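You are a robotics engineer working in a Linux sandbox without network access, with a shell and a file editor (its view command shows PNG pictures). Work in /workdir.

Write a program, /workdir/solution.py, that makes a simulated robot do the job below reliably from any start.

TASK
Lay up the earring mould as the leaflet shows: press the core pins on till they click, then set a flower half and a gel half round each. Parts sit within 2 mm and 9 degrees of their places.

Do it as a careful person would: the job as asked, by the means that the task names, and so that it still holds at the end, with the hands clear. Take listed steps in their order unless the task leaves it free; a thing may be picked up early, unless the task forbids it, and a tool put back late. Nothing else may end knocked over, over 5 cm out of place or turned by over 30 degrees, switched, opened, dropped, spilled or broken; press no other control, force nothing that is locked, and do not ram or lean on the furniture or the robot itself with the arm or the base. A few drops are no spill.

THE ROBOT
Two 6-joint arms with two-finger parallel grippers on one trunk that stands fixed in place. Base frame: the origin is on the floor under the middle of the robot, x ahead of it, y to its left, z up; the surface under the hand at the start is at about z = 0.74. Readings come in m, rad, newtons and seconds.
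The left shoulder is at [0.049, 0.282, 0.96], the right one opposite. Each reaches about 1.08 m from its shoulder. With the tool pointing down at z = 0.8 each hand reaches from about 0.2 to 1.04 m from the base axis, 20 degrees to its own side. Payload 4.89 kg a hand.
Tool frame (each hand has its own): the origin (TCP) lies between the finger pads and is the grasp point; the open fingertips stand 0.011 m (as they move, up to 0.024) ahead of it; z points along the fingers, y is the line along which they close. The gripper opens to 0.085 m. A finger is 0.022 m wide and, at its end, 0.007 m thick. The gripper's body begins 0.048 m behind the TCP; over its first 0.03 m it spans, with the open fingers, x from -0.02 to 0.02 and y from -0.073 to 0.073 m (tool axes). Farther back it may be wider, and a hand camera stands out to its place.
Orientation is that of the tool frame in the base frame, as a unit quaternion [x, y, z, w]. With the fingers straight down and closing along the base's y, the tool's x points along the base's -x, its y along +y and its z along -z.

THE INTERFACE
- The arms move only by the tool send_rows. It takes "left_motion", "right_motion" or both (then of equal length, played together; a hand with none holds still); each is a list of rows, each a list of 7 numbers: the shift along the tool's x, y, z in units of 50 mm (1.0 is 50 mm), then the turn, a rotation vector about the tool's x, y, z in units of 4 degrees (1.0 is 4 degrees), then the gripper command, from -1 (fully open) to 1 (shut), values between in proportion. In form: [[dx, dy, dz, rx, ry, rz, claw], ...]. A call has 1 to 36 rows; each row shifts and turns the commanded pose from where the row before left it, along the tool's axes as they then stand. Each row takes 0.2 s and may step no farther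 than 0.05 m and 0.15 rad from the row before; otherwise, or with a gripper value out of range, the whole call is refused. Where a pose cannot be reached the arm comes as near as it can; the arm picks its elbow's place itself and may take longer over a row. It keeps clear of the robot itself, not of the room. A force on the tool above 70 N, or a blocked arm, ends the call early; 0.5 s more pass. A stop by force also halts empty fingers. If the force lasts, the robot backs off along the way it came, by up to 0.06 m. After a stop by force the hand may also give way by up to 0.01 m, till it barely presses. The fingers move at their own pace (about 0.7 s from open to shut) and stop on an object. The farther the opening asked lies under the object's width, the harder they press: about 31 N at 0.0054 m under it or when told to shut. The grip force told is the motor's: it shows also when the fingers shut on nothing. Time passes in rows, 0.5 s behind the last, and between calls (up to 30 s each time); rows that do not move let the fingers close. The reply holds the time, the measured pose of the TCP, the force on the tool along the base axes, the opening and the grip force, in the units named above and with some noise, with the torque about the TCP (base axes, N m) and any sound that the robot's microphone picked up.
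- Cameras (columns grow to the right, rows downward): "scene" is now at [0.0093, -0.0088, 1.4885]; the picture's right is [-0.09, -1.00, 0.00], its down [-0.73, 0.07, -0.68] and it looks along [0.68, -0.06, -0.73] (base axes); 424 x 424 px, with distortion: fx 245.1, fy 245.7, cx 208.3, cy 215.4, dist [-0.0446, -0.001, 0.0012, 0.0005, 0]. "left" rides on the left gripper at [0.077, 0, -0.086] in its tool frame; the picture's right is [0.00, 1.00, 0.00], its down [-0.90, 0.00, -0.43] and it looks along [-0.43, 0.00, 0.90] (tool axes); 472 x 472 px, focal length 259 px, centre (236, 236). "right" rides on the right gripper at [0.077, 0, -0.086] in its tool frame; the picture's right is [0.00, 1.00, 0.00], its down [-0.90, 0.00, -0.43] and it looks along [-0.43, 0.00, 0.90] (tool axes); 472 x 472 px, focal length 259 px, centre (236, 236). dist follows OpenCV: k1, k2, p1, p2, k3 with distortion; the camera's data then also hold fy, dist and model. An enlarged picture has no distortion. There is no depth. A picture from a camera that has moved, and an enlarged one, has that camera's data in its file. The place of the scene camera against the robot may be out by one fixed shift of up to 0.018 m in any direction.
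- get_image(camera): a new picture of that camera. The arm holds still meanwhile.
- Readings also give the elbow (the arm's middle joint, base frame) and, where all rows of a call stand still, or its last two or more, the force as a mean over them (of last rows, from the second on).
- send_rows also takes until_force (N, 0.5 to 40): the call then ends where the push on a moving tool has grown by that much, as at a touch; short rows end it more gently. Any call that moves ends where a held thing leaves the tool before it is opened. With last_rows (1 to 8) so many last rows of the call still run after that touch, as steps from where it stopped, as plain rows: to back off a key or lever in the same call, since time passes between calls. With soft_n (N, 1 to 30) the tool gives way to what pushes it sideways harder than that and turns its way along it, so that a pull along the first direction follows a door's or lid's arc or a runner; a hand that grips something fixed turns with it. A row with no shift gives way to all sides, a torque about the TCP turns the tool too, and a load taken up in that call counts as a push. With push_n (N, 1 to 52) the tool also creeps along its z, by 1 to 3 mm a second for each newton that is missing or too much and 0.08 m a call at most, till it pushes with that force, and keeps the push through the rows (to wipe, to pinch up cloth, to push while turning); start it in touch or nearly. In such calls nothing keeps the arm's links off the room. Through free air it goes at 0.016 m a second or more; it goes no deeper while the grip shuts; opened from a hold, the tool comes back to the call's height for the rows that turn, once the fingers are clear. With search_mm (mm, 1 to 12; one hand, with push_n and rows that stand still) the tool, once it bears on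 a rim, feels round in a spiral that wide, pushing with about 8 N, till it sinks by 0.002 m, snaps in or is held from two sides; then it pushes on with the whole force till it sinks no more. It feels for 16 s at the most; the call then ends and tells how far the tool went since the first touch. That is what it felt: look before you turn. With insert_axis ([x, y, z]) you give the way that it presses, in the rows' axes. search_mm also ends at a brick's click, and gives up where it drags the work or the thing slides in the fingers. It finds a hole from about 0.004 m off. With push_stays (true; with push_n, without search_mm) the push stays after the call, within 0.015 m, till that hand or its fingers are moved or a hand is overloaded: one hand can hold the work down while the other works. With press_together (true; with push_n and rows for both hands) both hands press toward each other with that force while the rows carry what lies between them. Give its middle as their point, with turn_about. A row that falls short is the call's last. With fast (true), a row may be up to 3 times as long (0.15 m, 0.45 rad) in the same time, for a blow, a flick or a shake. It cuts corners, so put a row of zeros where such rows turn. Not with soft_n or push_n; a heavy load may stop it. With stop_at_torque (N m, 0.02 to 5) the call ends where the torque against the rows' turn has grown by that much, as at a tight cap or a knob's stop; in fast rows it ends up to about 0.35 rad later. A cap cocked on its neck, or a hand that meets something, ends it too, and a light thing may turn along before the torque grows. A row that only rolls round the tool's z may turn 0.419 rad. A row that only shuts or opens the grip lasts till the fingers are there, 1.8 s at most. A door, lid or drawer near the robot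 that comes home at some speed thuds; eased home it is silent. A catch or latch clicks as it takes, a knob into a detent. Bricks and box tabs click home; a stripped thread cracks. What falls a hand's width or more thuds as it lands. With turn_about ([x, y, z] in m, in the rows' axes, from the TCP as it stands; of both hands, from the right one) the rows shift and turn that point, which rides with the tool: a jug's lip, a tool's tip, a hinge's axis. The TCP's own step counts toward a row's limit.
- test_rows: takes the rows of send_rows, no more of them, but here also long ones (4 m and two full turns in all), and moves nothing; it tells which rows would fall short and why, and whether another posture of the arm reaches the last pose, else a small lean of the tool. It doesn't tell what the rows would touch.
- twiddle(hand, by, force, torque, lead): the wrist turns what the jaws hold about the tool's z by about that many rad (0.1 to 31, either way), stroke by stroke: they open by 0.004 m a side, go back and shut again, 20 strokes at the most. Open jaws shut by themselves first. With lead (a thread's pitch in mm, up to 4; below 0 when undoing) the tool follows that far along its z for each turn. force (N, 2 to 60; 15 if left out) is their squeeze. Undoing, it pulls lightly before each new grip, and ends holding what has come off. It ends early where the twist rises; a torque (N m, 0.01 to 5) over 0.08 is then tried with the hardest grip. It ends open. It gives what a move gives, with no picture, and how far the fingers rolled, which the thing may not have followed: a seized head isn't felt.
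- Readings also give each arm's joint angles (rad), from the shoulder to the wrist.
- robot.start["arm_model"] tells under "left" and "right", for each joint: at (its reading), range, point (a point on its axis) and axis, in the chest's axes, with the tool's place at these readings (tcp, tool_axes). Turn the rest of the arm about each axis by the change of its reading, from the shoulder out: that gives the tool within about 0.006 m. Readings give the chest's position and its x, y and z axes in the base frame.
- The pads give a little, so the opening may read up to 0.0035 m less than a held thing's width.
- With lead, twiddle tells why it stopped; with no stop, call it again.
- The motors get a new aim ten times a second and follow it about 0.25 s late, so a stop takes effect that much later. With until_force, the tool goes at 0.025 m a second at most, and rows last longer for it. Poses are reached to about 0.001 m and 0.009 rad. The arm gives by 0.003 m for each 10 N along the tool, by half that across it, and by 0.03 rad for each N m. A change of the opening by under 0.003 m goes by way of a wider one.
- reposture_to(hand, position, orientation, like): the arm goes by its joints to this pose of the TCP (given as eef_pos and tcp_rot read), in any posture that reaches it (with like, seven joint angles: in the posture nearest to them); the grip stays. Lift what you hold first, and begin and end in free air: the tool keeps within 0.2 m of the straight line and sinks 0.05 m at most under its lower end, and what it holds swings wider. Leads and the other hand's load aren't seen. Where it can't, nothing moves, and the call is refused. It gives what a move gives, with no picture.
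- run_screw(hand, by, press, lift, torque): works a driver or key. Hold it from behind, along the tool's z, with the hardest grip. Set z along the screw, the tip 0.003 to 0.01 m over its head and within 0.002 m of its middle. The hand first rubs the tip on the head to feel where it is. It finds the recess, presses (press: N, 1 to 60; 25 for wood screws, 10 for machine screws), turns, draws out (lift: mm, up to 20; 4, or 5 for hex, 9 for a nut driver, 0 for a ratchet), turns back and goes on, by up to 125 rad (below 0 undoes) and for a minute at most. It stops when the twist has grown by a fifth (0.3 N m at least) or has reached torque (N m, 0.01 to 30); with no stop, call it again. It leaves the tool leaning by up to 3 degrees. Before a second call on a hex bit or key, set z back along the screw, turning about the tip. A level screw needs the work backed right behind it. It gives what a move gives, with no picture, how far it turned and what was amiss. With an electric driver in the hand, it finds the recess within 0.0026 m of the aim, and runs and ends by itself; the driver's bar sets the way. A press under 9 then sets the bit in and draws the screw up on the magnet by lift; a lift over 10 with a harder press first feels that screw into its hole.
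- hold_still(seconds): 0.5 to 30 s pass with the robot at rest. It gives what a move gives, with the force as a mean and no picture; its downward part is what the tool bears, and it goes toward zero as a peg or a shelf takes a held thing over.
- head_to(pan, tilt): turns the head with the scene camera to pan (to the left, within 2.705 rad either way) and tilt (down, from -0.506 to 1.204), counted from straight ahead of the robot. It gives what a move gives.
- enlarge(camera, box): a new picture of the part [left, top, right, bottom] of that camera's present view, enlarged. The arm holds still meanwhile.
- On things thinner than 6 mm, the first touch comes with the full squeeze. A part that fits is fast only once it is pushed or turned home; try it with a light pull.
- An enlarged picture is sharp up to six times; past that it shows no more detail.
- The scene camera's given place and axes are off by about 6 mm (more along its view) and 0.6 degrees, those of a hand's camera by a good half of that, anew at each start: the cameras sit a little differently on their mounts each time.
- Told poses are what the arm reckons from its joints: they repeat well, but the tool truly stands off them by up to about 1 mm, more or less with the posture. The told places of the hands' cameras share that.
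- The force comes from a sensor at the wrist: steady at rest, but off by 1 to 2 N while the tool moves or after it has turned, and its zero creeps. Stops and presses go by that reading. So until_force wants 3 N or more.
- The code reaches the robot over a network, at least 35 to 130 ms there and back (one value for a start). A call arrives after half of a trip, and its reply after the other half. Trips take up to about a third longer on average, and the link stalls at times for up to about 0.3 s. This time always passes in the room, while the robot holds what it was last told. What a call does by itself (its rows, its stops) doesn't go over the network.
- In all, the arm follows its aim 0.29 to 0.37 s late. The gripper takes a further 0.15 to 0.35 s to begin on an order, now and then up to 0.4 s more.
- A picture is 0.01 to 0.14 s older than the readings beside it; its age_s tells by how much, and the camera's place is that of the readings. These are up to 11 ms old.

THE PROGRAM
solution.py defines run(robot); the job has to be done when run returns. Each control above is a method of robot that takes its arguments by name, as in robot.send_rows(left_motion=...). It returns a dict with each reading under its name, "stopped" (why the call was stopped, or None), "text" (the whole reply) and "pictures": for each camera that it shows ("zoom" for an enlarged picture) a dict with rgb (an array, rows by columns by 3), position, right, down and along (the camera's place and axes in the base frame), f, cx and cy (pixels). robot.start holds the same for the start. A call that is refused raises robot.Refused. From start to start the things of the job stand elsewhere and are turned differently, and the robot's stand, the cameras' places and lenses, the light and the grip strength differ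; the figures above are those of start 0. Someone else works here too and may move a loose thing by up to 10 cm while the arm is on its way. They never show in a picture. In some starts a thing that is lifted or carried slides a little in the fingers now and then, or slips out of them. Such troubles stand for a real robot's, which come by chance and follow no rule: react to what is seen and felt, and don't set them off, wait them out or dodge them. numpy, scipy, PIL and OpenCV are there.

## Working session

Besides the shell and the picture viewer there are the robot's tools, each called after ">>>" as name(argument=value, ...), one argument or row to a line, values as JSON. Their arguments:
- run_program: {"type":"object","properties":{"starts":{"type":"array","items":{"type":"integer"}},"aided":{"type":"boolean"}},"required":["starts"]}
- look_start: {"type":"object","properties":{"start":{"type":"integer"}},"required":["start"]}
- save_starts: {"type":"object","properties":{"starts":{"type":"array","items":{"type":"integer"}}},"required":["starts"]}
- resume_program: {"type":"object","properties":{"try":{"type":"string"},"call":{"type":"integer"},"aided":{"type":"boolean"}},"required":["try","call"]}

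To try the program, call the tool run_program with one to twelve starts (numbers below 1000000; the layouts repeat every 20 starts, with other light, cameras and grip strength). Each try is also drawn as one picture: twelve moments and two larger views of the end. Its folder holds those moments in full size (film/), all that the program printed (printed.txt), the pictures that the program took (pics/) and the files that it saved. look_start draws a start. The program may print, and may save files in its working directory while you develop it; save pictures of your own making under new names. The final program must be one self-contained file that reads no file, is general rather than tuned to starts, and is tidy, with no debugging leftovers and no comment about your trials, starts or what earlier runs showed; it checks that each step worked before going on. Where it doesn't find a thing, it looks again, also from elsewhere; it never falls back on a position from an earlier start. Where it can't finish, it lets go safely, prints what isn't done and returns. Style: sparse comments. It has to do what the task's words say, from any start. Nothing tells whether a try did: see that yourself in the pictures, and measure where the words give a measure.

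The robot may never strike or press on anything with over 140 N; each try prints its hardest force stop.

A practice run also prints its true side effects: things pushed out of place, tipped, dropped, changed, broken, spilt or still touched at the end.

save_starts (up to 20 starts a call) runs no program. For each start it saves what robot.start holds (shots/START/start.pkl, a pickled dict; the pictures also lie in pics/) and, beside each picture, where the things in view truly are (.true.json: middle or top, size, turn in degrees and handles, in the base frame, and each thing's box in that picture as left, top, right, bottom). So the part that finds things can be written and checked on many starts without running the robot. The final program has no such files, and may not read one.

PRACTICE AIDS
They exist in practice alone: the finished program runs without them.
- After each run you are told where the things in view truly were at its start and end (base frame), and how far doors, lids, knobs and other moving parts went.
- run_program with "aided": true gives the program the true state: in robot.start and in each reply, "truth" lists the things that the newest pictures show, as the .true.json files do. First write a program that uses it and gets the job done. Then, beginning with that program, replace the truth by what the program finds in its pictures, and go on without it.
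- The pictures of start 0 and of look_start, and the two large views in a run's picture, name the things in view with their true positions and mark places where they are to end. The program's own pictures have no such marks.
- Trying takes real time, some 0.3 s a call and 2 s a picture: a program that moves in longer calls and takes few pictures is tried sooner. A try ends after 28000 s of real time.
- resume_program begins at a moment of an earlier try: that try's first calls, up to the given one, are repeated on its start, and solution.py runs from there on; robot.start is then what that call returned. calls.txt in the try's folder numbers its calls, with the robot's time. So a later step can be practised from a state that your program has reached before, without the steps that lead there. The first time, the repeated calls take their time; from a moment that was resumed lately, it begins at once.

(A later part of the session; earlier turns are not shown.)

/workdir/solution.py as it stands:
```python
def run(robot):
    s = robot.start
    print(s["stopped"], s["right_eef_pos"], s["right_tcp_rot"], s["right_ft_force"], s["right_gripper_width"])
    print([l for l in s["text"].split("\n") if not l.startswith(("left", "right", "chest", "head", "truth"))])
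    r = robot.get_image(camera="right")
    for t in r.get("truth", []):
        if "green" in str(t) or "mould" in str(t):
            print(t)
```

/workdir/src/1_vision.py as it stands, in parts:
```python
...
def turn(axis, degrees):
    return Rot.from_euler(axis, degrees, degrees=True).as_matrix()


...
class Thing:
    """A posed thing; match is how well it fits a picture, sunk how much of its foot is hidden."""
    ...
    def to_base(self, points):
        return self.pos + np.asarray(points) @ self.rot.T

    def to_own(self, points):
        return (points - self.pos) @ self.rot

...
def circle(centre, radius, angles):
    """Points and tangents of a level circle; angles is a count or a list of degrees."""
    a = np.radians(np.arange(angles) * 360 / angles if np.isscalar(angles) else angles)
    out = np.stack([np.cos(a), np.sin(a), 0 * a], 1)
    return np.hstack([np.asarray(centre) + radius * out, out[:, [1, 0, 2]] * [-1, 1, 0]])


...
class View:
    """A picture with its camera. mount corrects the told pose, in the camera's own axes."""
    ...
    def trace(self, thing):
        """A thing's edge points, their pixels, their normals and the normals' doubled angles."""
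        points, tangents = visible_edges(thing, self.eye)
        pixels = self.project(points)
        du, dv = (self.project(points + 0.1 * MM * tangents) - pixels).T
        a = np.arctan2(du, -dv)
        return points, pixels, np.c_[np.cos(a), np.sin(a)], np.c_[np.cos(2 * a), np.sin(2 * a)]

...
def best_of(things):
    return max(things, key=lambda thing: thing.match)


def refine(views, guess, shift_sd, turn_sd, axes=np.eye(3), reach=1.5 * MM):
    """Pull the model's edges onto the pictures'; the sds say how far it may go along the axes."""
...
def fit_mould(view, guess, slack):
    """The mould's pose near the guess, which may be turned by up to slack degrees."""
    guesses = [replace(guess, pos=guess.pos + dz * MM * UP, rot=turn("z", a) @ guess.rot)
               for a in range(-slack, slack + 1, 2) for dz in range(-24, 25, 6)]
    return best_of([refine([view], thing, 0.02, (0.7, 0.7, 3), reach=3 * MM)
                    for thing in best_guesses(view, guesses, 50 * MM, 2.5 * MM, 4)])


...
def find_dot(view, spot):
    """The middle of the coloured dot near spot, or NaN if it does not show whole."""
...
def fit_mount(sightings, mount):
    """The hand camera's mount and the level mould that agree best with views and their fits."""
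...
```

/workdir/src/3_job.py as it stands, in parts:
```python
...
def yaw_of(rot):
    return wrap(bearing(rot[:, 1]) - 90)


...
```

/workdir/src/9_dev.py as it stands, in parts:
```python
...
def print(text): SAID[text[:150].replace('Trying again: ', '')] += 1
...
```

```bash
cd /workdir && cat src/1_vision.py
```

```text
"""Lay up the earring mould: six core pins, then the flower halves, then the gel halves."""
import re
from contextlib import suppress
from dataclasses import dataclass, replace
from functools import cached_property, partial
from itertools import permutations, product

import cv2
import numpy as np
from scipy.optimize import least_squares
from scipy.spatial.transform import Rotation as Rot

MM = 0.001
UP = np.array([0.0, 0.0, 1.0])
TABLE_Z = 0.74
LENS_AT = np.array([0.077, 0.0, -0.086])
LENS_AXES = np.array([[0.0, -0.902, -0.431], [1.0, 0.0, 0.0], [0.0, -0.431, 0.902]])

# Mould frame: origin in the middle of its top face, x along its length, away from the robot.
CELLS = np.array([[row, side, 0] for row in (-1, 0, 1) for side in (1, -1)])
CAVITIES, STUDS, DOTS = ((CELLS * [52, y, 0] + z * UP) * MM for y, z in ((26, -0.2), (28.5, 0), (54, 0.3)))
FLOOR, PEDESTAL, BOARD, TABLE = -3.5 * MM, -3 * MM, -11 * MM, -23 * MM

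# Part frames: origin where the pin's axis meets the underside, z up, a half's x towards its arc.
PIN_RADIUS, PIN_LENGTH, SOCKET_RADIUS = 5.6 * MM, 23 * MM, 3.5 * MM
HALF_RADIUS, NOTCH_RADIUS, THICKNESS = 17.7 * MM, 5.9 * MM, 5.5 * MM
GELS = ("green", "pink", "beige")
HUES = {"green": 112.0, "pink": -12.0, "beige": 60.0, "pin": -150.0}
# A flower half shows crimson blossoms from above and pale ones from below: x, y in mm, and turn.
CRIMSON = ((4.8, -10.95, 20), (10.0, -2.5, -13), (15.6, 2.15, 0), (6.4, 12.0, -24))
PALE = ((4.1, 9.2, 6), (10.1, 1.8, 43), (6.0, -7.4, 8), (13.6, 8.2, 45), (15.7, -3.7, 45))


def turn(axis, degrees):
    return Rot.from_euler(axis, degrees, degrees=True).as_matrix()


def wrap(degrees, period=360.0):
    return (degrees + period / 2) % period - period / 2


def bearing(vector):
    return float(np.degrees(np.arctan2(vector[1], vector[0])))


def angle_between(a, b):
    return float(np.degrees(np.arctan2(np.linalg.norm(np.cross(a, b)), a @ b)))


def apart(a, b):
    return float(np.hypot(*(a - b)[:2]))


@dataclass(eq=False)
class Thing:
    """A posed thing; match is how well it fits a picture, sunk how much of its foot is hidden."""
    kind: str
    pos: np.ndarray
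    rot: np.ndarray
    match: float = 0.0
    sunk: float = 0.0

    def to_base(self, points):
        return self.pos + np.asarray(points) @ self.rot.T

    def to_own(self, points):
        return (points - self.pos) @ self.rot

    def carry(self, thing):
        """A thing given in this one's frame, in the base frame."""
        return replace(thing, pos=self.to_base(thing.pos), rot=self.rot @ thing.rot)

    def relate(self, thing):
        """A thing given in the base frame, in this one's."""
        return replace(thing, pos=self.to_own(thing.pos), rot=self.rot.T @ thing.rot)

    @property
    def heading(self):
        return bearing(self.rot[:, 0])

    @property
    def middle(self):
        own = {"mould": (0, 0, 0), "pin": (0, 0, 11.5), "flower": (10, 0, 2.75)}
        return self.to_base(np.array(own.get(self.kind, (7.5, 0, 2.75))) * MM)

    @property
    def skin(self):
        return self.to_base(SKINS[self.kind])

    @property
    def tilt(self):
        return angle_between(self.rot[:, 2], UP)

    @property
    def likely(self):
        """Whether the match will do; a flower half matches well only with its blossoms up."""
        return self.match > (np.interp(self.tilt, (30, 70, 170), (0.56, 0.5, 0.44))
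                             if self.kind == "flower" else 0.56)


# ---------------------------------------------------------------- edge models

def circle(centre, radius, angles):
    """Points and tangents of a level circle; angles is a count or a list of degrees."""
    a = np.radians(np.arange(angles) * 360 / angles if np.isscalar(angles) else angles)
    out = np.stack([np.cos(a), np.sin(a), 0 * a], 1)
    return np.hstack([np.asarray(centre) + radius * out, out[:, [1, 0, 2]] * [-1, 1, 0]])


def line(start, end, count):
    start, end = np.asarray(start, float), np.asarray(end, float)
    along = (end - start) / np.linalg.norm(end - start)
    return np.hstack([np.linspace(start, end, count), np.tile(along, (count, 1))])


def facing(edges, eye, rise=0.0):
    """Which points of an anticlockwise outline lie on a wall that faces the eye."""
    normal = edges[:, [4, 3, 5]] * [1, -1, 0] + rise * UP
    return ((eye - edges[:, :3]) * normal).sum(1) > 0


def pin_edges(eye, sunk):
    foot = circle(sunk * UP, PIN_RADIUS, 36)
    shoulder = circle((0, 0, 20.5 * MM), PIN_RADIUS, 36)
    top = circle((0, 0, PIN_LENGTH), 4.2 * MM, 30)
    parts = [foot[facing(foot, eye) | (eye[2] < 0)],
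             shoulder[facing(shoulder, eye) != facing(shoulder, eye, 0.6)],
             top[facing(top, eye, 0.6) | (eye[2] > PIN_LENGTH)]]
    if eye[2] < -0.3 * np.linalg.norm(eye):
        parts.append(circle((0, 0, 0), SOCKET_RADIUS, 16))
    across = np.hypot(*eye[:2])
    if across > PIN_RADIUS:
        count = int(2 + 14 * across / np.linalg.norm(eye))
        graze = np.degrees(np.arccos(PIN_RADIUS / across))
        for at in circle((0, 0, 0), PIN_RADIUS, bearing(eye) + np.array([graze, -graze]))[:, :3]:
            parts.append(line(at + (sunk + MM) * UP, at + 19.5 * MM * UP, count))
            if across > 1.2 * abs(eye[2]):
                parts.append(line(at * 0.93 + 21.1 * MM * UP, at * 0.78 + 22.5 * MM * UP, 3))
    return np.vstack(parts)


def half_outline(kind):
    offset = 2.5 * MM if kind == "flower" else -2.5 * MM
    end = np.degrees(np.arccos((MM - offset) / HALF_RADIUS))
    return np.vstack([circle((offset, 0, 0), HALF_RADIUS, np.linspace(-end, end, 36)),
                      circle((0, 0, 0), NOTCH_RADIUS, np.linspace(-78, 78, 12)) * [1, 1, 1, -1, -1, 1],
                      line((0.1 * MM, 16.5 * MM, 0), (0.1 * MM, 7 * MM, 0), 8),
                      line((0.1 * MM, -7 * MM, 0), (0.1 * MM, -16.5 * MM, 0), 8)])


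def half_edges(kind, eye, sunk):
    bevel = 0.3 * MM if kind == "flower" else 0.5 * MM
    near, far = THICKNESS - bevel, max(sunk, bevel)
    if eye[2] < THICKNESS / 2:
        near, far = far, near
    outline, lift = OUTLINES[kind], np.r_[UP, 0, 0, 0]
    wall = facing(outline, eye)
    parts = [outline[~wall] + near * lift, outline[wall] + far * lift]
    if kind == "flower" and abs(eye[2]) > 0.25 * np.linalg.norm(eye):
        petals = TOP_PETALS + near * lift if near > far else UNDER_PETALS + MM * lift
        parts += [outline[wall][::2] + near * lift, petals]
    return np.vstack(parts)


def petal_edges(blossoms, spread):
    return np.vstack([circle(circle((x * MM, y * MM, 0), 1.9 * MM, [a])[0, :3], 1.5 * MM, np.add(a, spread))
                      for x, y, first in blossoms for a in range(first, first + 360, 90)])


OUTLINES = {kind: half_outline(kind) for kind in ("flower", *GELS)}
TOP_PETALS, UNDER_PETALS = petal_edges(CRIMSON, (-60, 0, 60)), petal_edges(PALE, (-35, 35))
FACE = np.array([circle((-1.2 * MM, 0, THICKNESS / 2), r * MM, np.linspace(-70, 70, 15))[:, :3]
                 for r in (9.5, 11.7, 14)])
SPINE = line(4 * MM * UP, 19 * MM * UP, 9)[:, :3]
SKINS = {kind: np.vstack([outline[:, :3] + z * MM * UP for z in (0.2, 1.9, 3.6, 5.3)])
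         for kind, outline in OUTLINES.items()}
SKINS["pin"] = np.vstack([circle(z * MM * UP, PIN_RADIUS if z < 21 else 4.2 * MM, 24)[:, :3]
                          for z in np.linspace(0, 23, 10)])
MOULD_EDGES = np.vstack([circle(dot, 4 * MM, 24) for dot in DOTS]
                        + [circle(cavity, 18 * MM, 24) for cavity in CAVITIES])
MOULD_RIM = np.vstack([line(side * MM * np.array(start), side * MM * np.array(end), 25) for side in (1, -1)
                       for start, end in (((84, -55, -1), (84, 55, -1)), ((75, 64, -1), (-75, 64, -1)))])


def visible_edges(thing, eye):
    """Points and tangents, in the base frame, of the edges that show from the eye."""
    eye = thing.to_own(eye)
    if thing.kind == "mould":
        edges = np.vstack([MOULD_EDGES, MOULD_RIM[~facing(MOULD_RIM, eye)]])
    elif thing.kind == "pin":
        edges = pin_edges(eye, thing.sunk)
    else:
        edges = half_edges(thing.kind, eye, thing.sunk)
    return thing.to_base(edges[:, :3]), edges[:, 3:] @ thing.rot.T


# ---------------------------------------------------------------- pictures

def blur(image, sigma):
    return cv2.GaussianBlur(image, (0, 0), sigma)


def sample(image, pixels):
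    pixels = pixels.astype(np.float32)
    return cv2.remap(image, pixels[..., 0], pixels[..., 1], cv2.INTER_LINEAR)


def hue_gap(tone, kind):
    return np.abs(wrap(np.degrees(np.arctan2(tone[..., 2], tone[..., 1])) - HUES[kind]))


class View:
    """A picture with its camera. mount corrects the told pose, in the camera's own axes."""

    def __init__(self, picture, mount, cast):
        self.picture, self.cast, self.f = picture, cast, picture["f"]
        told = np.array([picture["right"], picture["down"], picture["along"]]).T
        told = Rot.from_matrix(told).as_matrix()
        self.eye = picture["position"] + told @ mount[:3]
        self.axes = told @ Rot.from_rotvec(mount[3:6]).as_matrix()
        self.centre = np.array([picture["cx"], picture["cy"]]) - 0.5

    def project(self, points):
        own = (points - self.eye) @ self.axes
        return self.centre + self.f * own[..., :2] / np.maximum(own[..., 2:], MM)

    def pixel_size(self, point):
        return max((point - self.eye) @ self.axes[:, 2], MM) / self.f

    def shows(self, pixels):
        return ((pixels > 1) & (pixels < np.array(self.tone.shape[1::-1]) - 2)).all(-1)

    @cached_property
    def tone(self):
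        """Per pixel: log brightness, log red/green and log green/blue."""
        r, g, b = cv2.split(np.log(blur(np.float32(self.picture["rgb"]), 0.8) + 12))
        return np.dstack([(r + g + b) / 3, r - g, g - b]) - np.float32(self.cast)

    @cached_property
    def contrast(self):
        """Edge strength per pixel as a vector at twice the angle of the edge's normal."""
        gx, gy = (cv2.Sobel(self.tone * np.float32([1, 2, 2]), -1, d, 1 - d) / 8 for d in (1, 0))
        doubled = np.dstack([(gx * gx - gy * gy).sum(2), 2 * (gx * gy).sum(2)])
        return doubled / np.sqrt(np.linalg.norm(doubled, axis=2, keepdims=True) + 1e-9)

    @cached_property
    def edges(self):
        """The same vectors, with all edges that stand out of the grain at about unit length."""
        strength = np.linalg.norm(self.contrast, axis=2, keepdims=True)
        grain = 0.006 + 2.5 * np.median(strength)
        return self.contrast * strength / (strength ** 2 + grain ** 2)

    def plan(self, centre, reach, cell=MM):
        """The picture laid flat on the level plane through centre: tones, places, where it shows."""
        steps = np.arange(-reach, reach, cell)
        x, y = np.meshgrid(steps, steps, indexing="ij")
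        places = centre + np.dstack([x, y, 0 * x])
        pixels = self.project(places)
        smooth = blur(self.tone, max(0.1, 0.4 * cell / self.pixel_size(centre)))
        return sample(smooth, pixels), places, self.shows(pixels)

    def tone_at(self, points):
        return np.median(sample(self.tone, self.project(points)[None])[0], axis=0)

    def trace(self, thing):
        """A thing's edge points, their pixels, their normals and the normals' doubled angles."""
        points, tangents = visible_edges(thing, self.eye)
        pixels = self.project(points)
        du, dv = (self.project(points + 0.1 * MM * tangents) - pixels).T
        a = np.arctan2(du, -dv)
        return points, pixels, np.c_[np.cos(a), np.sin(a)], np.c_[np.cos(2 * a), np.sin(2 * a)]

    def probe(self, thing, width, axes):
        """Per edge point: how it moves with the pose, how far off the picture's edge is, how clear."""
        points, pixels, normals, doubled = self.trace(thing)
        width = width / self.pixel_size(thing.middle)
        steps = np.linspace(-2.5, 2.5, 31)
        probes = pixels[:, None] + width * steps[:, None] * normals[:, None]
        pull = np.maximum((sample(self.contrast, probes) * doubled[:, None]).sum(2), 0)
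        pull = (pull * np.exp(-steps ** 2 / 4)) ** 3
        offset = (pull @ steps) / (pull.sum(1) + 1e-12)
        clear = np.maximum((sample(self.edges, probes) * doubled[:, None]).sum(2), 0)
        moves = [*axes.T, *(np.cross(axis, points - thing.middle) for axis in axes.T)]
        slope = np.stack([((self.project(points + 1e-5 * move) - pixels) * normals).sum(1)
                          for move in moves], 1) / (1e-5 * width)
        return slope, offset, clear.max(1), clear[:, np.abs(steps) < 0.6].max(1)

    def cover(self, things):
        """Per pixel: 1 where one of these parts is."""
        mask = np.zeros(self.tone.shape[:2], np.float32)
        for thing in things:
            if self.shows(self.project(thing.skin)).any():
                cv2.fillConvexPoly(mask, cv2.convexHull(np.int32(self.project(thing.skin).round())), 1)
        return cv2.dilate(mask, np.ones((5, 5)))


# ---------------------------------------------------------------- fitting

def attitudes(tilts, spins):
    """Rotations that lean z by each tilt towards all sides, with each spin about it."""
    return [turn("z", side) @ turn("y", tilt) @ turn("z", spin) for tilt in tilts
            for side in np.arange(0, 360, 360 / max(1, round(22 * np.sin(np.radians(tilt)))))
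            for spin in spins]


SPINS = range(0, 360, 15)
UPRIGHT, OVERTURNED = attitudes([0], SPINS), attitudes([180], SPINS)
RESTING = {"pin": attitudes((0, 90), [0]), "flower": UPRIGHT + OVERTURNED, **dict.fromkeys(GELS, UPRIGHT)}
TUMBLED = {"pin": attitudes((20, 45, 70, 110, 135, 160, 180), [0]),
           "flower": attitudes((20, 42, 66, 90, 114, 138, 160), SPINS),
           **dict.fromkeys(GELS, attitudes((20, 42, 66, 90), SPINS))}


def best_of(things):
    return max(things, key=lambda thing: thing.match)


def refine(views, guess, shift_sd, turn_sd, axes=np.eye(3), reach=1.5 * MM):
    """Pull the model's edges onto the pictures'; the sds say how far it may go along the axes."""
    sd = np.r_[np.ones(3) * shift_sd, np.radians(np.ones(3) * turn_sd)]
    thing, pivot, x = guess, guess.middle, np.zeros(6)
    finest = max(0.22 * MM, *(0.9 * view.pixel_size(pivot) for view in views))
    for width in np.r_[np.geomspace(max(reach, 1.5 * finest), finest, 11), [finest] * 4]:
        slope, offset, near, on = map(np.concatenate, zip(*(v.probe(thing, width, axes) for v in views)))
        slope, weight = slope * sd, near * np.exp(-offset ** 2 / 2)
        x += np.linalg.solve(slope.T * weight @ slope + np.eye(6), slope.T @ (weight * offset) - x)
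        spin = Rot.from_rotvec(axes @ (x * sd)[3:]).as_matrix()
        thing = replace(guess, pos=pivot + axes @ (x * sd)[:3] + spin @ (guess.pos - pivot),
                        rot=spin @ guess.rot)
    return replace(thing, match=float(np.mean(on * np.exp(-offset ** 2 / 3))))


def grid(xs, ys):
    return np.stack(np.meshgrid(xs, ys, [0.0]), -1).reshape(-1, 3)


def best_guesses(view, guesses, reach, step, count):
    """Slide each guess over the picture and keep those whose edges agree with it best."""
    middle = guesses[0].middle
    step = max(step, view.pixel_size(middle))
    field = blur(view.edges, 0.7 * step / view.pixel_size(middle))
    steps = np.arange(-round(reach / step), round(reach / step) + 1) * step
    shifts = grid(steps, steps)
    slides = view.project(middle + shifts) - view.project(middle)
    scored = []
    for guess in guesses:
        _, pixels, _, doubled = view.trace(guess)
        score = sample(field, slides[:, None] + pixels).reshape(len(shifts), -1) @ doubled.ravel()
        scored.append(replace(guess, pos=guess.pos + shifts[score.argmax()], match=score.max() / len(pixels)))
    return sorted(scored, key=lambda thing: -thing.match)[:count]


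def centred(kind, middle, rot):
    return Thing(kind, middle - Thing(kind, np.zeros(3), rot).middle, rot)


def squared(part):
    """The part turned the shortest way onto a face, or onto its side."""
    axis = np.cross(UP, part.rot[:, 2])
    spin = Rot.from_rotvec(-np.radians(wrap(part.tilt, 90)) * axis / (np.linalg.norm(axis) + 1e-12))
    return centred(part.kind, part.middle, spin.as_matrix() @ part.rot)


def polish(views, guess):
    """The best fit near the guess; a part counts as resting square unless it plainly leans."""
    close = views[0].pixel_size(guess.middle) < 0.4 * MM
    shift_sd = (0.02, 0.02, 0.02 if close else MM)
    free = refine(views, guess, shift_sd, (10, 10, 20) if close else (2, 2, 20))
    square = refine(views, squared(free), shift_sd, (0, 0, 20))
    part = square if square.match > free.match - 0.04 else replace(free, match=free.match - 0.04)
    if part.kind in GELS and part.tilt > 91:
        return replace(centred(part.kind, part.middle, part.rot @ turn("x", 180)), match=part.match)
    return part


def slant(view, thing):
    return angle_between(thing.rot[:, 2], view.eye - thing.middle)


def edge_on(view, thing):
    return thing.kind != "pin" and abs(slant(view, thing) - 90) < 19


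def has_colour(view, thing):
    """Pins and gel halves are plain in their colour, flower halves mottled; edge on, it doesn't show."""
    if edge_on(view, thing):
        return False
    spots = thing.to_base(SPINE[None] if thing.kind == "pin" else FACE)
    tones = sample(view.tone, view.project(spots))
    mottle = np.abs(np.diff(tones[..., 1] - tones[..., 2])).mean()
    if thing.kind == "flower":
        return mottle > (0.05 if slant(view, thing) < 90 and thing.tilt < 45 else 0.018)
    right = (hue_gap(tones, thing.kind) < 28) & (np.hypot(tones[..., 1], tones[..., 2]) > 0.07)
    return right.mean() > 0.4 and (thing.kind == "pin" or mottle < 0.05)


def likeness(tone, kind):
    bright, red, yellow = cv2.split(tone)
    vivid = np.hypot(red, yellow)
    if kind in ("flower", "pink"):
        return np.clip((red - yellow - 0.03) / 0.12, 0, 1) * (red > 0.08)
    like = (hue_gap(tone, kind) < 30) & (vivid > (0.1 if kind == "beige" else 0.18))
    if kind == "beige":
        around = cv2.medianBlur(np.uint8(np.clip(tone * [40, 200, 200], 0, 255)), 51) / [40, 200, 200]
        over = bright - around[..., 0]
        like &= (over > 0.3) | ((around[..., 1:].sum(2) < 0.2) & (over > -0.4))
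    return np.float32(like)


def peaks(image, size, least, count):
    found = np.argwhere((image == cv2.dilate(image, np.ones((size, size)))) & (image > least))
    return sorted(map(tuple, found), key=lambda at: -image[at])[:count]


def coincide(a, b):
    return (a.kind == "pin") == (b.kind == "pin") and apart(a.middle, b.middle) < 9 * MM


def distinct(things):
    kept = []
    for thing in sorted(things, key=lambda thing: -thing.match):
        if not any(coincide(thing, other) for other in kept):
            kept.append(thing)
    return kept


def find_parts(view, kind, centre, reach, known, tumbled):
    """The parts of a kind within reach of centre, but for the known ones."""
    def is_new(part):
        doubtful = kind == "flower" and part.tilt > 30 and part.match < 0.6
        hidden = doubtful and sample(cover, view.project(part.to_base(FACE))).mean() > 0.35
        return not hidden and not any(coincide(part, other) for other in known)

    def guesses(spot, rots, count, slack=9 * MM):
        parts = [part for part in (centred(kind, spot, rot) for rot in rots) if not edge_on(view, part)]
        return best_guesses(view, parts, slack, 1.3 * MM, count) if parts else []

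    def fits(parts):
        parts = [polish([view], part) for part in parts]
        return [part for part in parts if part.likely and has_colour(view, part) and is_new(part)]

    tone, places, shown = view.plan(centre, reach)
    cover = view.cover(known)
    like = np.float32(likeness(tone, kind) * shown * (1 - sample(cover, view.project(places))))
    size, least = 4 if kind == "pin" else 6, 0.05 if kind == "flower" else 0.13
    spots = [places[at] for at in peaks(blur(like, size) - blur(like, 3 * size), 13, least, 14)]
    found = []
    for spot in spots + [centre] * tumbled:
        if all(part.match < 0.7 or apart(part.middle, spot) > 9 * MM for part in found):
            parts = fits(guesses(spot, RESTING[kind], 4))
            if tumbled and not any(part.match > 0.85 for part in parts):
                leaning = fits(guesses(spot, TUMBLED[kind], 10))
                parts += [part for part in leaning if kind not in GELS or part.match > 0.7]
            found += [best_of(parts)] if parts else []
    if tumbled and kind == "flower":
        # An overturned one has too little colour to stand out, so its edges are tried all over.
        spots = places[13::26, 13::26][shown[13::26, 13::26]]
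        overturned = [part for spot in spots for part in guesses(spot, OVERTURNED, 2, 13 * MM)]
        found += fits(distinct(filter(is_new, overturned))[:8])
    return distinct(found)


def confirm(views, part):
    """A part's pose from two sides, trying the poses that look alike in the first view."""
    ray = (part.middle - views[0].eye) / np.linalg.norm(part.middle - views[0].eye)
    mirrored = (np.eye(3) - 2 * np.outer(ray, ray)) @ part.rot @ np.diag([1, 1, -1])
    rots = [rot @ turn("x", flip) for rot in (part.rot, mirrored) for flip in (0, 180)]
    return best_of([polish(views, centred(part.kind, part.middle + depth * MM * ray, rot))
                    for rot in rots for depth in range(-9, 10, 3)])


def fit_held(view, part, tool_axes):
    """A part in the fingers: at the height where it was gripped, unless it has plainly slid."""
    still = best_of([refine([view], part, (2 * MM, 0.3 * MM, 0), (0, 0, 4), tool_axes, reach * MM)
                     for reach in (1.5, 3)])
    slid = best_of([refine([view], part, (5 * MM, 0.3 * MM, 5 * MM), (3, 12, 5), tool_axes, reach * MM)
                    for reach in (1.5, 3, 5)])
    return still if still.match > slid.match - 0.1 else slid


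def mould_guesses(view):
    """Pale patches of the mould's size that have something darker or browner on all four sides."""
    cell = 5 * MM
    tone, places, shown = view.plan(np.array([0.7, 0, TABLE_Z - TABLE]), 0.6, cell)
    pale = np.float32(np.where(shown, tone[..., 0] - 2 * np.hypot(tone[..., 1], tone[..., 2]), 5))
    x, y = np.mgrid[-28:29, -28:29] * cell
    scores, headings = [], range(-90, 90, 10)
    for heading in headings:
        u, v, _ = np.moveaxis(np.dstack([x, y, 0 * x]) @ turn("z", heading), 2, 0)
        inside = (abs(u) < 0.08) & (abs(v) < 0.06)
        sides = [(abs(u - s * 0.105) < 0.014) & (abs(v) < 0.06) for s in (1, -1)]
        sides += [(abs(v - s * 0.085) < 0.014) & (abs(u) < 0.08) for s in (1, -1)]
        steps = [cv2.filter2D(pale, -1, inside / inside.sum() - side / side.sum()) for side in sides]
        scores.append(np.min(steps, axis=0) + np.mean(steps, axis=0))
    best, which = np.max(scores, axis=0) * shown, np.argmax(scores, axis=0)
    return [Thing("mould", places[at], turn("z", headings[which[at]])) for at in peaks(best, 21, 0.3, 3)]


def fit_mould(view, guess, slack):
    """The mould's pose near the guess, which may be turned by up to slack degrees."""
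    guesses = [replace(guess, pos=guess.pos + dz * MM * UP, rot=turn("z", a) @ guess.rot)
               for a in range(-slack, slack + 1, 2) for dz in range(-24, 25, 6)]
    return best_of([refine([view], thing, 0.02, (0.7, 0.7, 3), reach=3 * MM)
                    for thing in best_guesses(view, guesses, 50 * MM, 2.5 * MM, 4)])


def dot_tones(view, mould):
    """Per dot: its colour against the white round it, and that white."""
    white = np.array([view.tone_at(mould.to_base(circle(dot, 6.5 * MM, 16)[:, :3])) for dot in DOTS])
    dots = np.array([view.tone_at(mould.to_base(circle(dot, 1.5 * MM, 8)[:, :3])) for dot in DOTS])
    return np.stack([dots - white, white], axis=1)


def find_dot(view, spot):
    """The middle of the coloured dot near spot, or NaN if it does not show whole."""
    cell = 0.2 * MM
    for _ in range(3):
        tone, places, shown = view.plan(spot, 7 * MM, cell)
        radius = np.linalg.norm(places - spot, axis=2) / MM
        white = np.median(tone[(radius > 6) & (radius < 7)], axis=0)
        colour = np.linalg.norm((tone - white)[..., 1:], axis=2) * (radius < 7)
        dot = places[colour >= np.percentile(colour, 88) / 2]
        spot = dot.mean(0)
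    whole = abs(np.sqrt(len(dot) / np.pi) * cell - 4 * MM) < 0.3 * MM and dot.std(0).max() < 2.2 * MM
    return spot if whole and shown.all() else np.full(3, np.nan)


def fit_mount(sightings, mount):
    """The hand camera's mount and the level mould that agree best with views and their fits."""
    views, fits = zip(*sightings)
    fitted = np.array([view.project(fit.to_base(DOTS)) for view, fit in sightings])
    found = np.array([[view.project(find_dot(view, dot)) for dot in fit.to_base(DOTS)]
                      for view, fit in sightings])
    x, y, z = np.mean([fit.pos for fit in fits], axis=0)

    def mould(values):
        return Thing("mould", np.r_[values[6:8], z], turn("z", np.degrees(values[8])))

    def misfit(values):
        dots = mould(values).to_base(DOTS)
        pixels = np.array([View(view.picture, values, 0).project(dots) for view in views])
        errors = np.where(np.isnan(found), 0.15 * (pixels - fitted), pixels - found)
        return np.r_[errors.ravel(), 20 * (values[:6] - mount)]

    start = np.r_[mount, x, y, np.radians(fits[0].heading)]
    values = least_squares(misfit, start, loss="soft_l1", f_scale=0.5, x_scale=MM).x
    return values[:6], mould(values)
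```

```bash
cd /workdir && cp old/final_1.py solution.py && sed -n 700,864p solution.py && sed -n 932,1077p solution.py; ls runs/036_start3412/pics/*.png | head -30 | xargs -n1 basename | tr '\n' ' '; cat runs/036_start3412/pics/400_zoom.json
```

```text
# ---------------------------------------------------------------- the job

PLACES = list(product(("pin", "flower", "gel"), range(len(CELLS))))
KINDS = ("pin", "flower", *GELS)
HOVER, CARRY = 38 * MM, 25 * MM
REACH, YAW_LIMIT = 0.91, 115
TRIES = 80
# Stands for looking at the mould: side, lead of the camera, shift towards the shoulder, height.
STANDS = ((-1, 0.07, 0.09, 0.14), (-1, 0.03, 0, 0.06), (1, 0.03, 0, 0.06), (1, 0, 0.09, 0.14))
LOOKOUTS = grid((0, -0.19, 0.13), (0, -0.17, 0.17, -0.33, 0.33))
# The board, the stops and the mould in the mould's frame: front, back, half width, top.
BLOCKS = ((-0.116, 0.416, 0.351, BOARD), (-0.094, 0.094, 0.046, PEDESTAL),
          (-0.06, 0.06, 0.074, PEDESTAL), (-0.085, 0.085, 0.065, 0.0))


class Mishap(Exception):
    """A step went wrong in a way that another try can mend."""


@dataclass
class Grip:
    """Where the fingertips go, the tool's axes, the part's width and the openings before and after."""
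    tips: np.ndarray
    rot: np.ndarray
    width: float
    gap: float
    shut: float
    cost: float = 0.0


def yaw_of(rot):
    return wrap(bearing(rot[:, 1]) - 90)


def crosswise(yaw):
    return yaw - np.copysign(90, yaw)


def seatable(part, rot, width):
    """Whether a part taken with these tool axes, where it is this wide, can go straight into the mould."""
    by_its_ends = abs(part.rot[:, 1] @ rot[:, 1]) > 0.99 and width > 32 * MM
    return part.tilt < 8 and (part.kind == "pin" or by_its_ends)


def credible(part):
    """In the mould's frame: at bench height, not a picture on the leaflet, and faint only on white."""
    x, y, z = part.middle
    return (TABLE - 5 * MM < z < 30 * MM and (x < 0.215 or abs(y) > 0.25)
            and (part.match > 0.56 or np.hypot(x, y) < 0.11))


def pinch(skin):
    """How closing pads meet these points, given from the fingertips: the width and how unsure it is."""
    def between(margin):
        return skin[(np.abs(skin[:, 0]) < 11 * MM - margin) & (skin[:, 2] < -margin)]

    held, core = between(0), between(1.5 * MM)
    if len(held) < 4:
        return 0.0, 100.0
    width = np.ptp(held[:, 1])
    one, other = (held[side * held[:, 1] > (side * held[:, 1]).max() - 0.25 * MM][:, ::2] for side in (1, -1))
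    skew = np.linalg.norm(one[:, None] - other, axis=2).min() / (width + 10 * MM)
    wedge = (width - np.ptp(core[:, 1])) / MM if len(core) else 4
    return width, 25 * skew + 2 * min(wedge, 4)


class Job:
    def __init__(self, robot):
        self.head = Head(robot, "scene")
        self.arms = [Arm(robot, name) for name in ("right", "left")]
        self.arm = self.mould = self.colours = self.urgent = None
        self.parts, self.pedestals, self.failed, self.done = [], [], [], set()
        self.searched = 0

    def place(self, step, cell):
        """Where a step's part belongs: flowers on the inner side of the pin, gels by their dot."""
        side = CELLS[cell][1] * (1 if step == "gel" else -1)
        kind = self.colours[cell] if step == "gel" else step
        sunk = -FLOOR * (step != "pin" or ("flower", cell) in self.done)
        return self.mould.carry(Thing(kind, STUDS[cell] + FLOOR * UP, turn("z", 90 * side), sunk=sunk))

    def placed(self):
        return [self.place(*key) for key in self.done]

    def undone(self):
        return [key for key in PLACES if key not in self.done]

    def nearest_arm(self, point):
        return min(self.arms, key=lambda arm: apart(arm.root, point))

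    def hover(self, point, rot, gap, height=HOVER):
        """Bring the empty hand's fingertips above the point, this high over the mould."""
        pos = np.r_[point[:2], self.mould.pos[2] + height] - rot[:, 2] * fingertip(gap)
        stopped = self.arm.travel(self.arm.drawn_in(pos), rot, gap=gap)
        if stopped:
            raise Mishap(f"the arm was {stopped}")

    # ------------------------------------------------------------ finding things

    def find_mould(self):
        sightings = []
        for spot in ((0.65, 0), (0.55, -0.35), (0.55, 0.35)):
            for guess in mould_guesses(self.head.face(np.r_[spot, TABLE_Z])):
                if all(mould.match < 0.5 for mould, _ in sightings):
                    self.head.face(guess.pos)
                    view = self.head.look(guess.pos, 0.32)
                    sightings.append((fit_mould(view, (mould_guesses(view) or [guess])[0], 6), view))
            if any(mould.match > 0.33 for mould, _ in sightings):
                mould, view = max(sightings, key=lambda sighting: sighting[0].match)
                if view is not sightings[-1][1]:
                    self.head.face(mould.pos)
                self.head.cast = self.head.cast + np.median(dot_tones(view, mould)[:, 1], 0) * (0, 1, 1)
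                return replace(mould, rot=turn("z", mould.heading))
        raise Stuck("the mould is not in sight")

    def loose_parts(self, view, mould, centre, reach, kinds, tumbled):
        """The parts in a view that are not laid up yet; mould is where that camera has it."""
        known = [mould.carry(self.mould.relate(part)) for part in self.placed()]
        found = distinct([mould.relate(part) for kind in kinds
                          for part in find_parts(view, kind, centre, reach, known, kind in tumbled)])
        return [self.mould.carry(part) for part in found if credible(part)]

    def survey(self, missing=(), wide=False):
        """List the loose parts with the scene camera; the missing kinds may lie any way up."""
        for arm in self.arms:
            arm.park()
        seen = self.find_mould()
        if not self.head.mould or apart(seen.pos, self.head.mould.pos) > 0.015:
            self.head.mould = self.mould = seen
            for arm in self.arms:
                arm.mould = None
        tiles = grid((0, -0.3), (0, 0.29, -0.29, 0.55, -0.55)) if wide else grid([0], (0, 0.29, -0.29))
        self.parts = distinct([part for centre in seen.to_base(tiles) for part in self.loose_parts(
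            self.head.look(centre, 0.36), seen, centre, 0.24, KINDS, missing)])

    def peer(self, own, yaw, missing):
        """Look for the missing kinds with a hand camera, round a spot given in the mould's frame."""
        self.use(self.nearest_arm(self.mould.to_base(own)))
        centre = self.mould.to_base(own + PEDESTAL * UP)
        self.hover(centre - 0.04 * down(yaw)[:, 0], down(yaw), 0.085, 0.12)
        self.enlist(self.loose_parts(self.arm.look(centre, 0.22), self.mould, centre, 0.13, missing, missing))

    def enlist(self, found):
        self.parts += [new for new in found if not any(coincide(new, part) for part in self.parts)]

    def search(self, places):
        """Look in ever more spots till the part for one of these places turns up, be it in its cavity."""
        missing, looks = {place.kind for place in places}, [self.audit]
        for yaw in (0, 80, -80):
            looks.append(partial(self.survey, missing, wide=yaw != 0))
            looks.append(partial(self.enlist, [replace(place, sunk=0) for place in places]))
            looks += [partial(self.peer, own, yaw, missing) for own in LOOKOUTS]
        done = set(self.done)
        while done == self.done and not any(part.kind in missing for part in self.parts):
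            if self.searched == len(looks):
                raise Stuck(f"no loose {' or '.join(sorted(missing))} part is to be found")
            self.searched += 1
            looks[self.searched - 1]()

    def lose_mould(self):
        self.head.mould = None
        raise Mishap("the mould is not where it was seen")

    def locate(self, part):
        """Hover over a part, from one side after another, till a close look finds it under the hand."""
        stands = []
        while len(stands) < 7:
            yaws = [yaw_of(self.plan_grip(part).rot), 90, -90, 0]
            if part.kind != "pin" and abs(part.tilt - 90) < 30:
                yaws = [bearing(side * part.rot[:, 2]) for side in (-1, 1)] + yaws
            tried = [yaw for spot, yaw in stands if apart(spot, part.middle) < 15 * MM]
            yaws = [yaw for yaw in yaws if abs(yaw) <= YAW_LIMIT and all(abs(yaw - old) > 25 for old in tried)]
            if not yaws:
                break
            stands.append((part.middle, yaws[0]))
            self.hover(part.middle, down(yaws[0]), 50 * MM)
            for span in (0.07, 0.16, 0.3):
                seen, view = self.inspect(part, span)
                if seen and span < 0.1 and apart(seen.middle, part.middle) < 15 * MM:
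                    return self.note(part, self.measure(seen, view))
                if seen:
                    part = self.note(part, seen)
                    break
        self.note(part, None)

    def note(self, old, new):
        self.parts = [part for part in self.parts if part is not old] + [new] * bool(new)
        self.urgent = new
        if not new:
            raise Mishap(f"the {old.kind} part is not where it was")
        return new

    def measure(self, part, view):
        """Settle a part's pose: by the level it stands on, or else by a look from another side."""
        levels = self.mould.pos[2] + np.array([TABLE, BOARD, PEDESTAL, 0])
        rise, ray = min(levels - part.pos[2], key=abs), part.middle - view.eye
        if part.tilt < 1 and abs(rise) < 2 * MM and part.match > 0.75:
            return replace(part, pos=part.pos + ray * rise / ray[2])
        self.hover(part.middle, down(crosswise(yaw_of(self.arm.rot))), 50 * MM)
        other = self.arm.look(part.middle, 0.07)
        found = self.loose_parts(other, self.mould, part.middle, 0.04, [part.kind], [part.kind])
        part = best_of([confirm([view, other], part)] + [confirm([other, view], new) for new in found])
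        return part if part.likely else None

    # ------------------------------------------------------------ taking and putting down

    def relief(self, part):
        """A function that tells how high things stand round a part, but for the part itself."""
        bumps = [(*self.mould.to_base((*spot[:2], PEDESTAL)), 11 * MM) for spot in self.pedestals]
        for thing in self.parts + self.placed():
            if thing is not part and apart(thing.middle, part.middle) < 0.07:
                core = thing.to_base(SPINE if thing.kind == "pin" else FACE[1]) + 2.7 * MM * UP
                bumps += [(*spot, 2.5 * MM) for spot in thing.skin[::3]] + [(*spot, 4 * MM) for spot in core]
        bumps = np.reshape(bumps, (-1, 4))

        def highest(points):
            x, y, _ = self.mould.to_own(points).T
            tops = [top for front, back, half_width, top in BLOCKS
                    if ((x > front) & (x < back) & (np.abs(y) < half_width)).any()]
            met = (np.linalg.norm(points[:, None, :2] - bumps[:, :2], axis=2) < bumps[:, 3]).any(0)
            return max([self.mould.pos[2] + max([TABLE] + tops), *bumps[met, 2]])

        return highest

    def plan_grip(self, part):
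        """The surest grip from above that meets nothing else and has not failed before."""
        highest, grips = self.relief(part), []
        skin = (squared(part) if abs(part.tilt - 90) < 8 else part).skin
        pins = np.reshape([thing.pos for thing in self.placed() if thing.kind == "pin"], (-1, 3))
        deepest = max(skin[:, 2].min() + 0.7 * MM, skin[:, 2].max() - 12.5 * MM)
        if part.kind == "pin":
            centre, natural = part.middle, bearing(part.rot[:, 2]) if abs(part.tilt - 90) < 80 else 0
        else:
            centre, natural = part.to_base((3 * MM, 0, THICKNESS / 2)), yaw_of(part.rot) + 180
        for turned, shift, room in product(range(-180, 180, 15), range(-12, 13, 3), (5, 2)):
            rot = down(natural + turned)
            if abs(yaw_of(rot)) > YAW_LIMIT:
                continue
            own = (skin - centre) @ rot - (shift * MM, 0, 0)
            across = own[np.abs(own[:, 0]) < 12 * MM, 1]
            if len(across) < 20:
                continue
            tips = centre + rot @ (shift * MM, (across.min() + across.max()) / 2, 0)
            gap = np.ptp(across) + 2 * room * MM
            swept = np.linspace(np.ptp(across) / 2 + MM, gap / 2 + 8 * MM, 4)
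            soles = tips + grid(np.linspace(-11.5, 11.5, 7) * MM, np.r_[swept, -swept]) @ rot.T
            tips[2] = max(deepest, highest(soles) + 0.4 * MM)
            width, cost = pinch((skin - tips) @ rot)
            direct = seatable(part, rot, width)
            squeeze = 5 * MM if direct and part.kind != "pin" else 17 * MM
            # The fingers must stop short of any seated pin between them, or they would wrench it off.
            stops = [2 * y + 12 * MM for x, y, _ in np.abs((pins - tips) @ rot) if x < 18 * MM and y < gap / 2]
            shut = max(0, width - squeeze, *stops)
            cost += np.inf if shut > width - 4 * MM else 0
            hand = self.mould.to_own(tips + grid((-0.02, 0.07), (-0.06, 0.06)) @ rot.T)
            cost += 100 * max(0, hand[:, 0].max() - 0.22, np.abs(hand[:, 1]).max() - 0.41)
            cost += 0.5 * (tips[2] - deepest) / MM + abs(shift) / 6 + abs(turned) / 400 - room / 10
            cost += sum(4 for old in self.failed
                        if apart(old.tips, tips) < 7 * MM and abs(old.rot[:, 1] @ rot[:, 1]) > 0.95)
            grips.append(Grip(tips, rot, width, gap, shut, cost - 2 * direct))
        return min(grips, key=lambda grip: grip.cost)

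    def take(self, part, grip):
        arm, rot = self.arm, grip.rot
        pos = grip.tips - rot[:, 2] * fingertip(grip.width)
        if np.isinf(grip.cost):
            raise Mishap(f"the fingers cannot get at the {part.kind} part")
        self.failed.append(grip)
        self.hover(grip.tips, rot, grip.gap)
        if arm.move((pos, rot), step=5 * MM, until_force=5):
            if arm.pos[2] > pos[2] + 2 * MM:
                raise Mishap("the fingers met something on the way down")
            arm.move((arm.pos + 0.5 * MM * UP, rot))
        arm.grip(grip.shut)
        if arm.width < arm.gap + 2 * MM or arm.width > grip.width + 3 * MM:
            arm.grip(grip.gap)
            raise Mishap(f"the fingers did not close on the {part.kind} part")
        if part.kind == "pin" and part.tilt < 8:
            part = replace(part, rot=part.rot @ turn("z", yaw_of(rot) - part.heading))
        arm.held = arm.tool.relate(replace(part, pos=part.pos + rot[:, 1] * ((arm.pos - pos) @ rot[:, 1])))
        self.parts = [other for other in self.parts if not coincide(other, part)]
        stopped = arm.move((arm.aim + 12 * MM * UP, rot), step=5 * MM, until_force=8)
        self.check_hold()
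        if stopped:
            self.let_go()
            raise Mishap("what the fingers closed on does not come away")
        self.failed = [old for old in self.failed if apart(old.tips, grip.tips) > 0.05]

    def check_hold(self):
        arm = self.arm
        if arm.width < arm.gap + 1.5 * MM:
            part, arm.held = arm.tool.carry(arm.held), None
            self.note(None, centred(part.kind, np.r_[part.middle[:2], self.mould.pos[2] + PEDESTAL], part.rot))
            raise Mishap(f"the {part.kind} part slipped out of the fingers")

    def underside(self, rot):
        """How far the fingers or the held part reach below the TCP with these tool axes."""
        soles = grid((-11 * MM, 11 * MM), np.array([-1, 1]) * (self.arm.width / 2 + 7 * MM))
        return -(np.vstack([soles + fingertip(self.arm.width) * UP, self.arm.held.skin]) @ rot[2]).min()

    def carry(self, pos, rot):
        """Bring the held part, clear of the pins, to above this pose of the tool."""
        arm = self.arm
        height = self.mould.pos[2] + CARRY + max(self.underside(rot), self.underside(arm.rot))
        stopped = arm.travel(np.r_[pos[:2], height], rot, step=0.025)
        self.check_hold()
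        if stopped:
            raise Mishap(f"the arm was {stopped}")

000_left.png 000_right.png 000_scene.png 007_scene.png 009_scene.png 010_zoom.png 011_zoom.png 012_zoom.png 013_zoom.png 019_zoom.png 024_zoom.png 028_zoom.png 033_zoom.png 047_zoom.png 052_zoom.png 056_zoom.png 061_zoom.png 071_zoom.png 081_zoom.png 082_zoom.png 089_zoom.png 094_zoom.png 104_zoom.png 105_zoom.png 112_zoom.png 116_zoom.png 126_zoom.png 127_zoom.png 134_zoom.png 141_zoom.png {"position": [0.6622, -0.2446, 0.8968], "right": [-1.0, -0.0018, 0.0027], "down": [-0.0005, 0.903, 0.4297], "along": [-0.0032, 0.4297, -0.903], "f": 1043.1, "cx": 238.0, "cy": 0.0, "age_s": 0.02}
```

```bash
cd /workdir && cat > t30.py <<'E'
import json,glob,sys
from solution import *
np.set_printoptions(suppress=True,precision=2)
D='runs/036_start3412/pics/'
def load(n):
    c=json.load(open(D+f'{n:03d}_zoom.json')); c['rgb']=cv2.imread(D+f'{n:03d}_zoom.png')[...,::-1].copy(); return c
def ax(c): return Rot.from_matrix(np.array([c['right'],c['down'],c['along']]).T).as_matrix()
c=load(400); R=Rot.from_quat([-0.707,0.707,-0.002,0.001]).as_matrix(); p=np.array([0.6612,-0.1645,0.8135])
CA=R.T@ax(c); CP=R.T@(c['position']-p); print(CP*1000)
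def pic(n):
    c=load(n); R=ax(c)@CA.T; p=c['position']-R@CP; tool=Thing('tool',p,R)
    return dict(c,position=tool.to_base(LENS_AT)),tool
mould=Thing('mould',np.array([0.61,-0.125,0.763]),np.eye(3))
S=[]
for n in (19,24,28,33):
    v=View(pic(n)[0],np.zeros(6),np.zeros(3)); f=fit_mould(v,mould,2); print(n,f.pos*1000,f.match); S.append((v,f))
mount,m=fit_mount(S,np.zeros(6)); rise=0.763-m.pos[2]; mount=mount-np.r_[rise*LENS_AXES[2],0,0,0]; m=replace(m,pos=m.pos+rise*UP); print(mount*1000,m.pos*1000)
ims=[]
for n,z0 in ((400,20.8),(430,21),(454,21),(483,21),(509,21),(536,21),(579,21),(604,21),(630,21)):
    c,tool=pic(n-1); v=View(c,mount,np.zeros(3))
    sh=np.array([find_dot(v,d)-d for d in m.to_base(DOTS)]); print(n,'dots',[ (s[:2]*1000).round(1).tolist() for s in sh if not np.isnan(s[0])])
    c,tool=pic(n); v=View(c,mount,np.zeros(3))
    rot=turn('z',yaw_of(tool.rot)+180)
    part=Thing('green',np.zeros(3),rot); part=replace(part,pos=tool.to_base((0,0,z0*MM))-part.to_base((3*MM,0,THICKNESS/2)))
    im=cv2.resize(c['rgb'][...,::-1],None,fx=1.3,fy=1.3); im=np.uint8(255*(im/255)**0.6)
    for dx in (-3,0,3):
      q=replace(part,pos=part.pos+dx*MM*tool.rot[:,0])
      still = best_of([refine([v], q, (2 * MM, 0.3 * MM, 0), (0, 0, 4), tool.rot, reach * MM) for reach in (1.5, 3)])
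      slid = best_of([refine([v], q, (5 * MM, 0.3 * MM, 5 * MM), (3, 12, 5), tool.rot, reach * MM) for reach in (1.5, 3, 5)])
      print('   ',dx,'still',tool.to_own(still.middle)*1000,round(still.match,2),'slid',tool.to_own(slid.middle)*1000,round(slid.match,2),round(slid.tilt,1))
      if dx==0:
        for t,col in((still,(0,0,255)),(slid,(255,255,0))):
          for u in v.trace(t)[1]: cv2.circle(im,tuple(np.int32(u*1.3)),1,col,-1)
    ims.append(im[:420])
cv2.imwrite('m2.png',np.vstack([np.hstack(ims[i:i+3]) for i in range(0,9,3)]))
E
python t30.py
```

```text
[ 80.22  -1.35 -83.18]
19 [ 608.76 -124.93  767.19] 0.910270446207967
24 [ 609.71 -124.89  767.71] 0.9096260654925953
28 [ 609.73 -123.31  767.68] 0.9112877198285843
33 [ 609.74 -122.98  768.27] 0.915172857596841
[-0.37 -2.48  4.03  0.74  3.38  6.6 ] [ 609.64 -124.24  763.  ]
400 dots [[-0.2, 0.6], [-0.2, 0.6]]
    -3 still [-2.17 -0.05 20.81] 0.63 slid [-5.   -0.42 24.88] 0.93 1.1
    0 still [-2.15 -0.06 20.81] 0.63 slid [-4.98 -0.42 24.86] 0.93 1.1
    3 still [10.68  0.13 20.81] 0.3 slid [ 9.16  0.11 23.19] 0.29 11.4
430 dots [[0.8, 0.6], [0.9, 0.7]]
    -3 still [ 1.34 -0.15 21.01] 0.72 slid [-0.52 -0.56 23.97] 0.97 1.6
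    0 still [ 1.34 -0.15 21.01] 0.72 slid [-0.51 -0.56 23.96] 0.97 1.6
    3 still [ 1.35 -0.15 21.01] 0.72 slid [-0.5  -0.56 23.94] 0.97 1.6
454 dots [[0.7, 0.5], [0.8, 0.6]]
    -3 still [ 3.13  0.08 21.  ] 0.08 slid [ 7.37 -0.44 26.  ] 0.96 0.7
    0 still [10.15  0.1  21.  ] 0.6 slid [ 7.37 -0.44 25.99] 0.96 0.7
    3 still [10.16  0.1  21.  ] 0.6 slid [ 7.38 -0.44 25.98] 0.96 0.7
483 dots [[1.1, 0.4], [1.1, 0.5]]
    -3 still [ 9.29  0.05 21.01] 0.62 slid [ 6.6  -0.49 25.8 ] 0.95 1.0
    0 still [ 9.29  0.04 21.01] 0.62 slid [ 6.61 -0.49 25.78] 0.95 1.0
    3 still [ 9.3   0.04 21.01] 0.62 slid [ 6.62 -0.49 25.77] 0.95 1.0
509 dots [[0.2, 0.2], [0.3, 0.4]]
    -3 still [ 8.27 -0.23 20.99] 0.71 slid [ 6.56 -0.48 23.85] 0.95 0.7
    0 still [ 8.27 -0.24 20.99] 0.71 slid [ 6.57 -0.48 23.84] 0.95 0.8
    3 still [ 8.28 -0.25 20.99] 0.71 slid [ 6.58 -0.48 23.82] 0.95 0.8
536 dots [[0.8, 0.3], [0.9, 0.4], [0.9, 0.5]]
    -3 still [ 8.81 -0.24 21.  ] 0.72 slid [ 6.9  -0.52 24.28] 0.95 0.7
    0 still [ 8.81 -0.24 21.  ] 0.71 slid [ 6.91 -0.52 24.26] 0.95 0.7
    3 still [ 8.81 -0.24 21.  ] 0.71 slid [ 6.92 -0.52 24.24] 0.95 0.7
579 dots [[0.7, 0.1], [0.8, 0.2]]
    -3 still [ 7.04 -0.05 21.02] 0.41 slid [ 7.73 -0.57 25.45] 0.93 0.2
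    0 still [10.24 -0.14 21.02] 0.62 slid [ 7.74 -0.57 25.43] 0.93 0.2
    3 still [10.24 -0.14 21.02] 0.62 slid [ 7.75 -0.57 25.42] 0.93 0.2
604 dots [[0.1, 0.4], [0.2, 0.5], [0.2, 0.6]]
    -3 still [ 8.8  -0.45 21.  ] 0.78 slid [ 7.22 -0.53 23.54] 0.96 0.8
    0 still [ 8.8  -0.46 21.  ] 0.78 slid [ 7.23 -0.53 23.53] 0.96 0.8
    3 still [ 8.8  -0.46 21.  ] 0.78 slid [ 7.24 -0.53 23.51] 0.96 0.8
630 dots [[0.5, -0.1], [0.6, 0.1]]
    -3 still [ 9.43 -0.31 21.01] 0.7 slid [ 7.54 -0.5  24.24] 0.94 0.5
    0 still [ 9.44 -0.31 21.01] 0.69 slid [ 7.54 -0.5  24.23] 0.94 0.5
    3 still [ 9.45 -0.31 21.01] 0.69 slid [ 7.56 -0.5  24.21] 0.94 0.5
```

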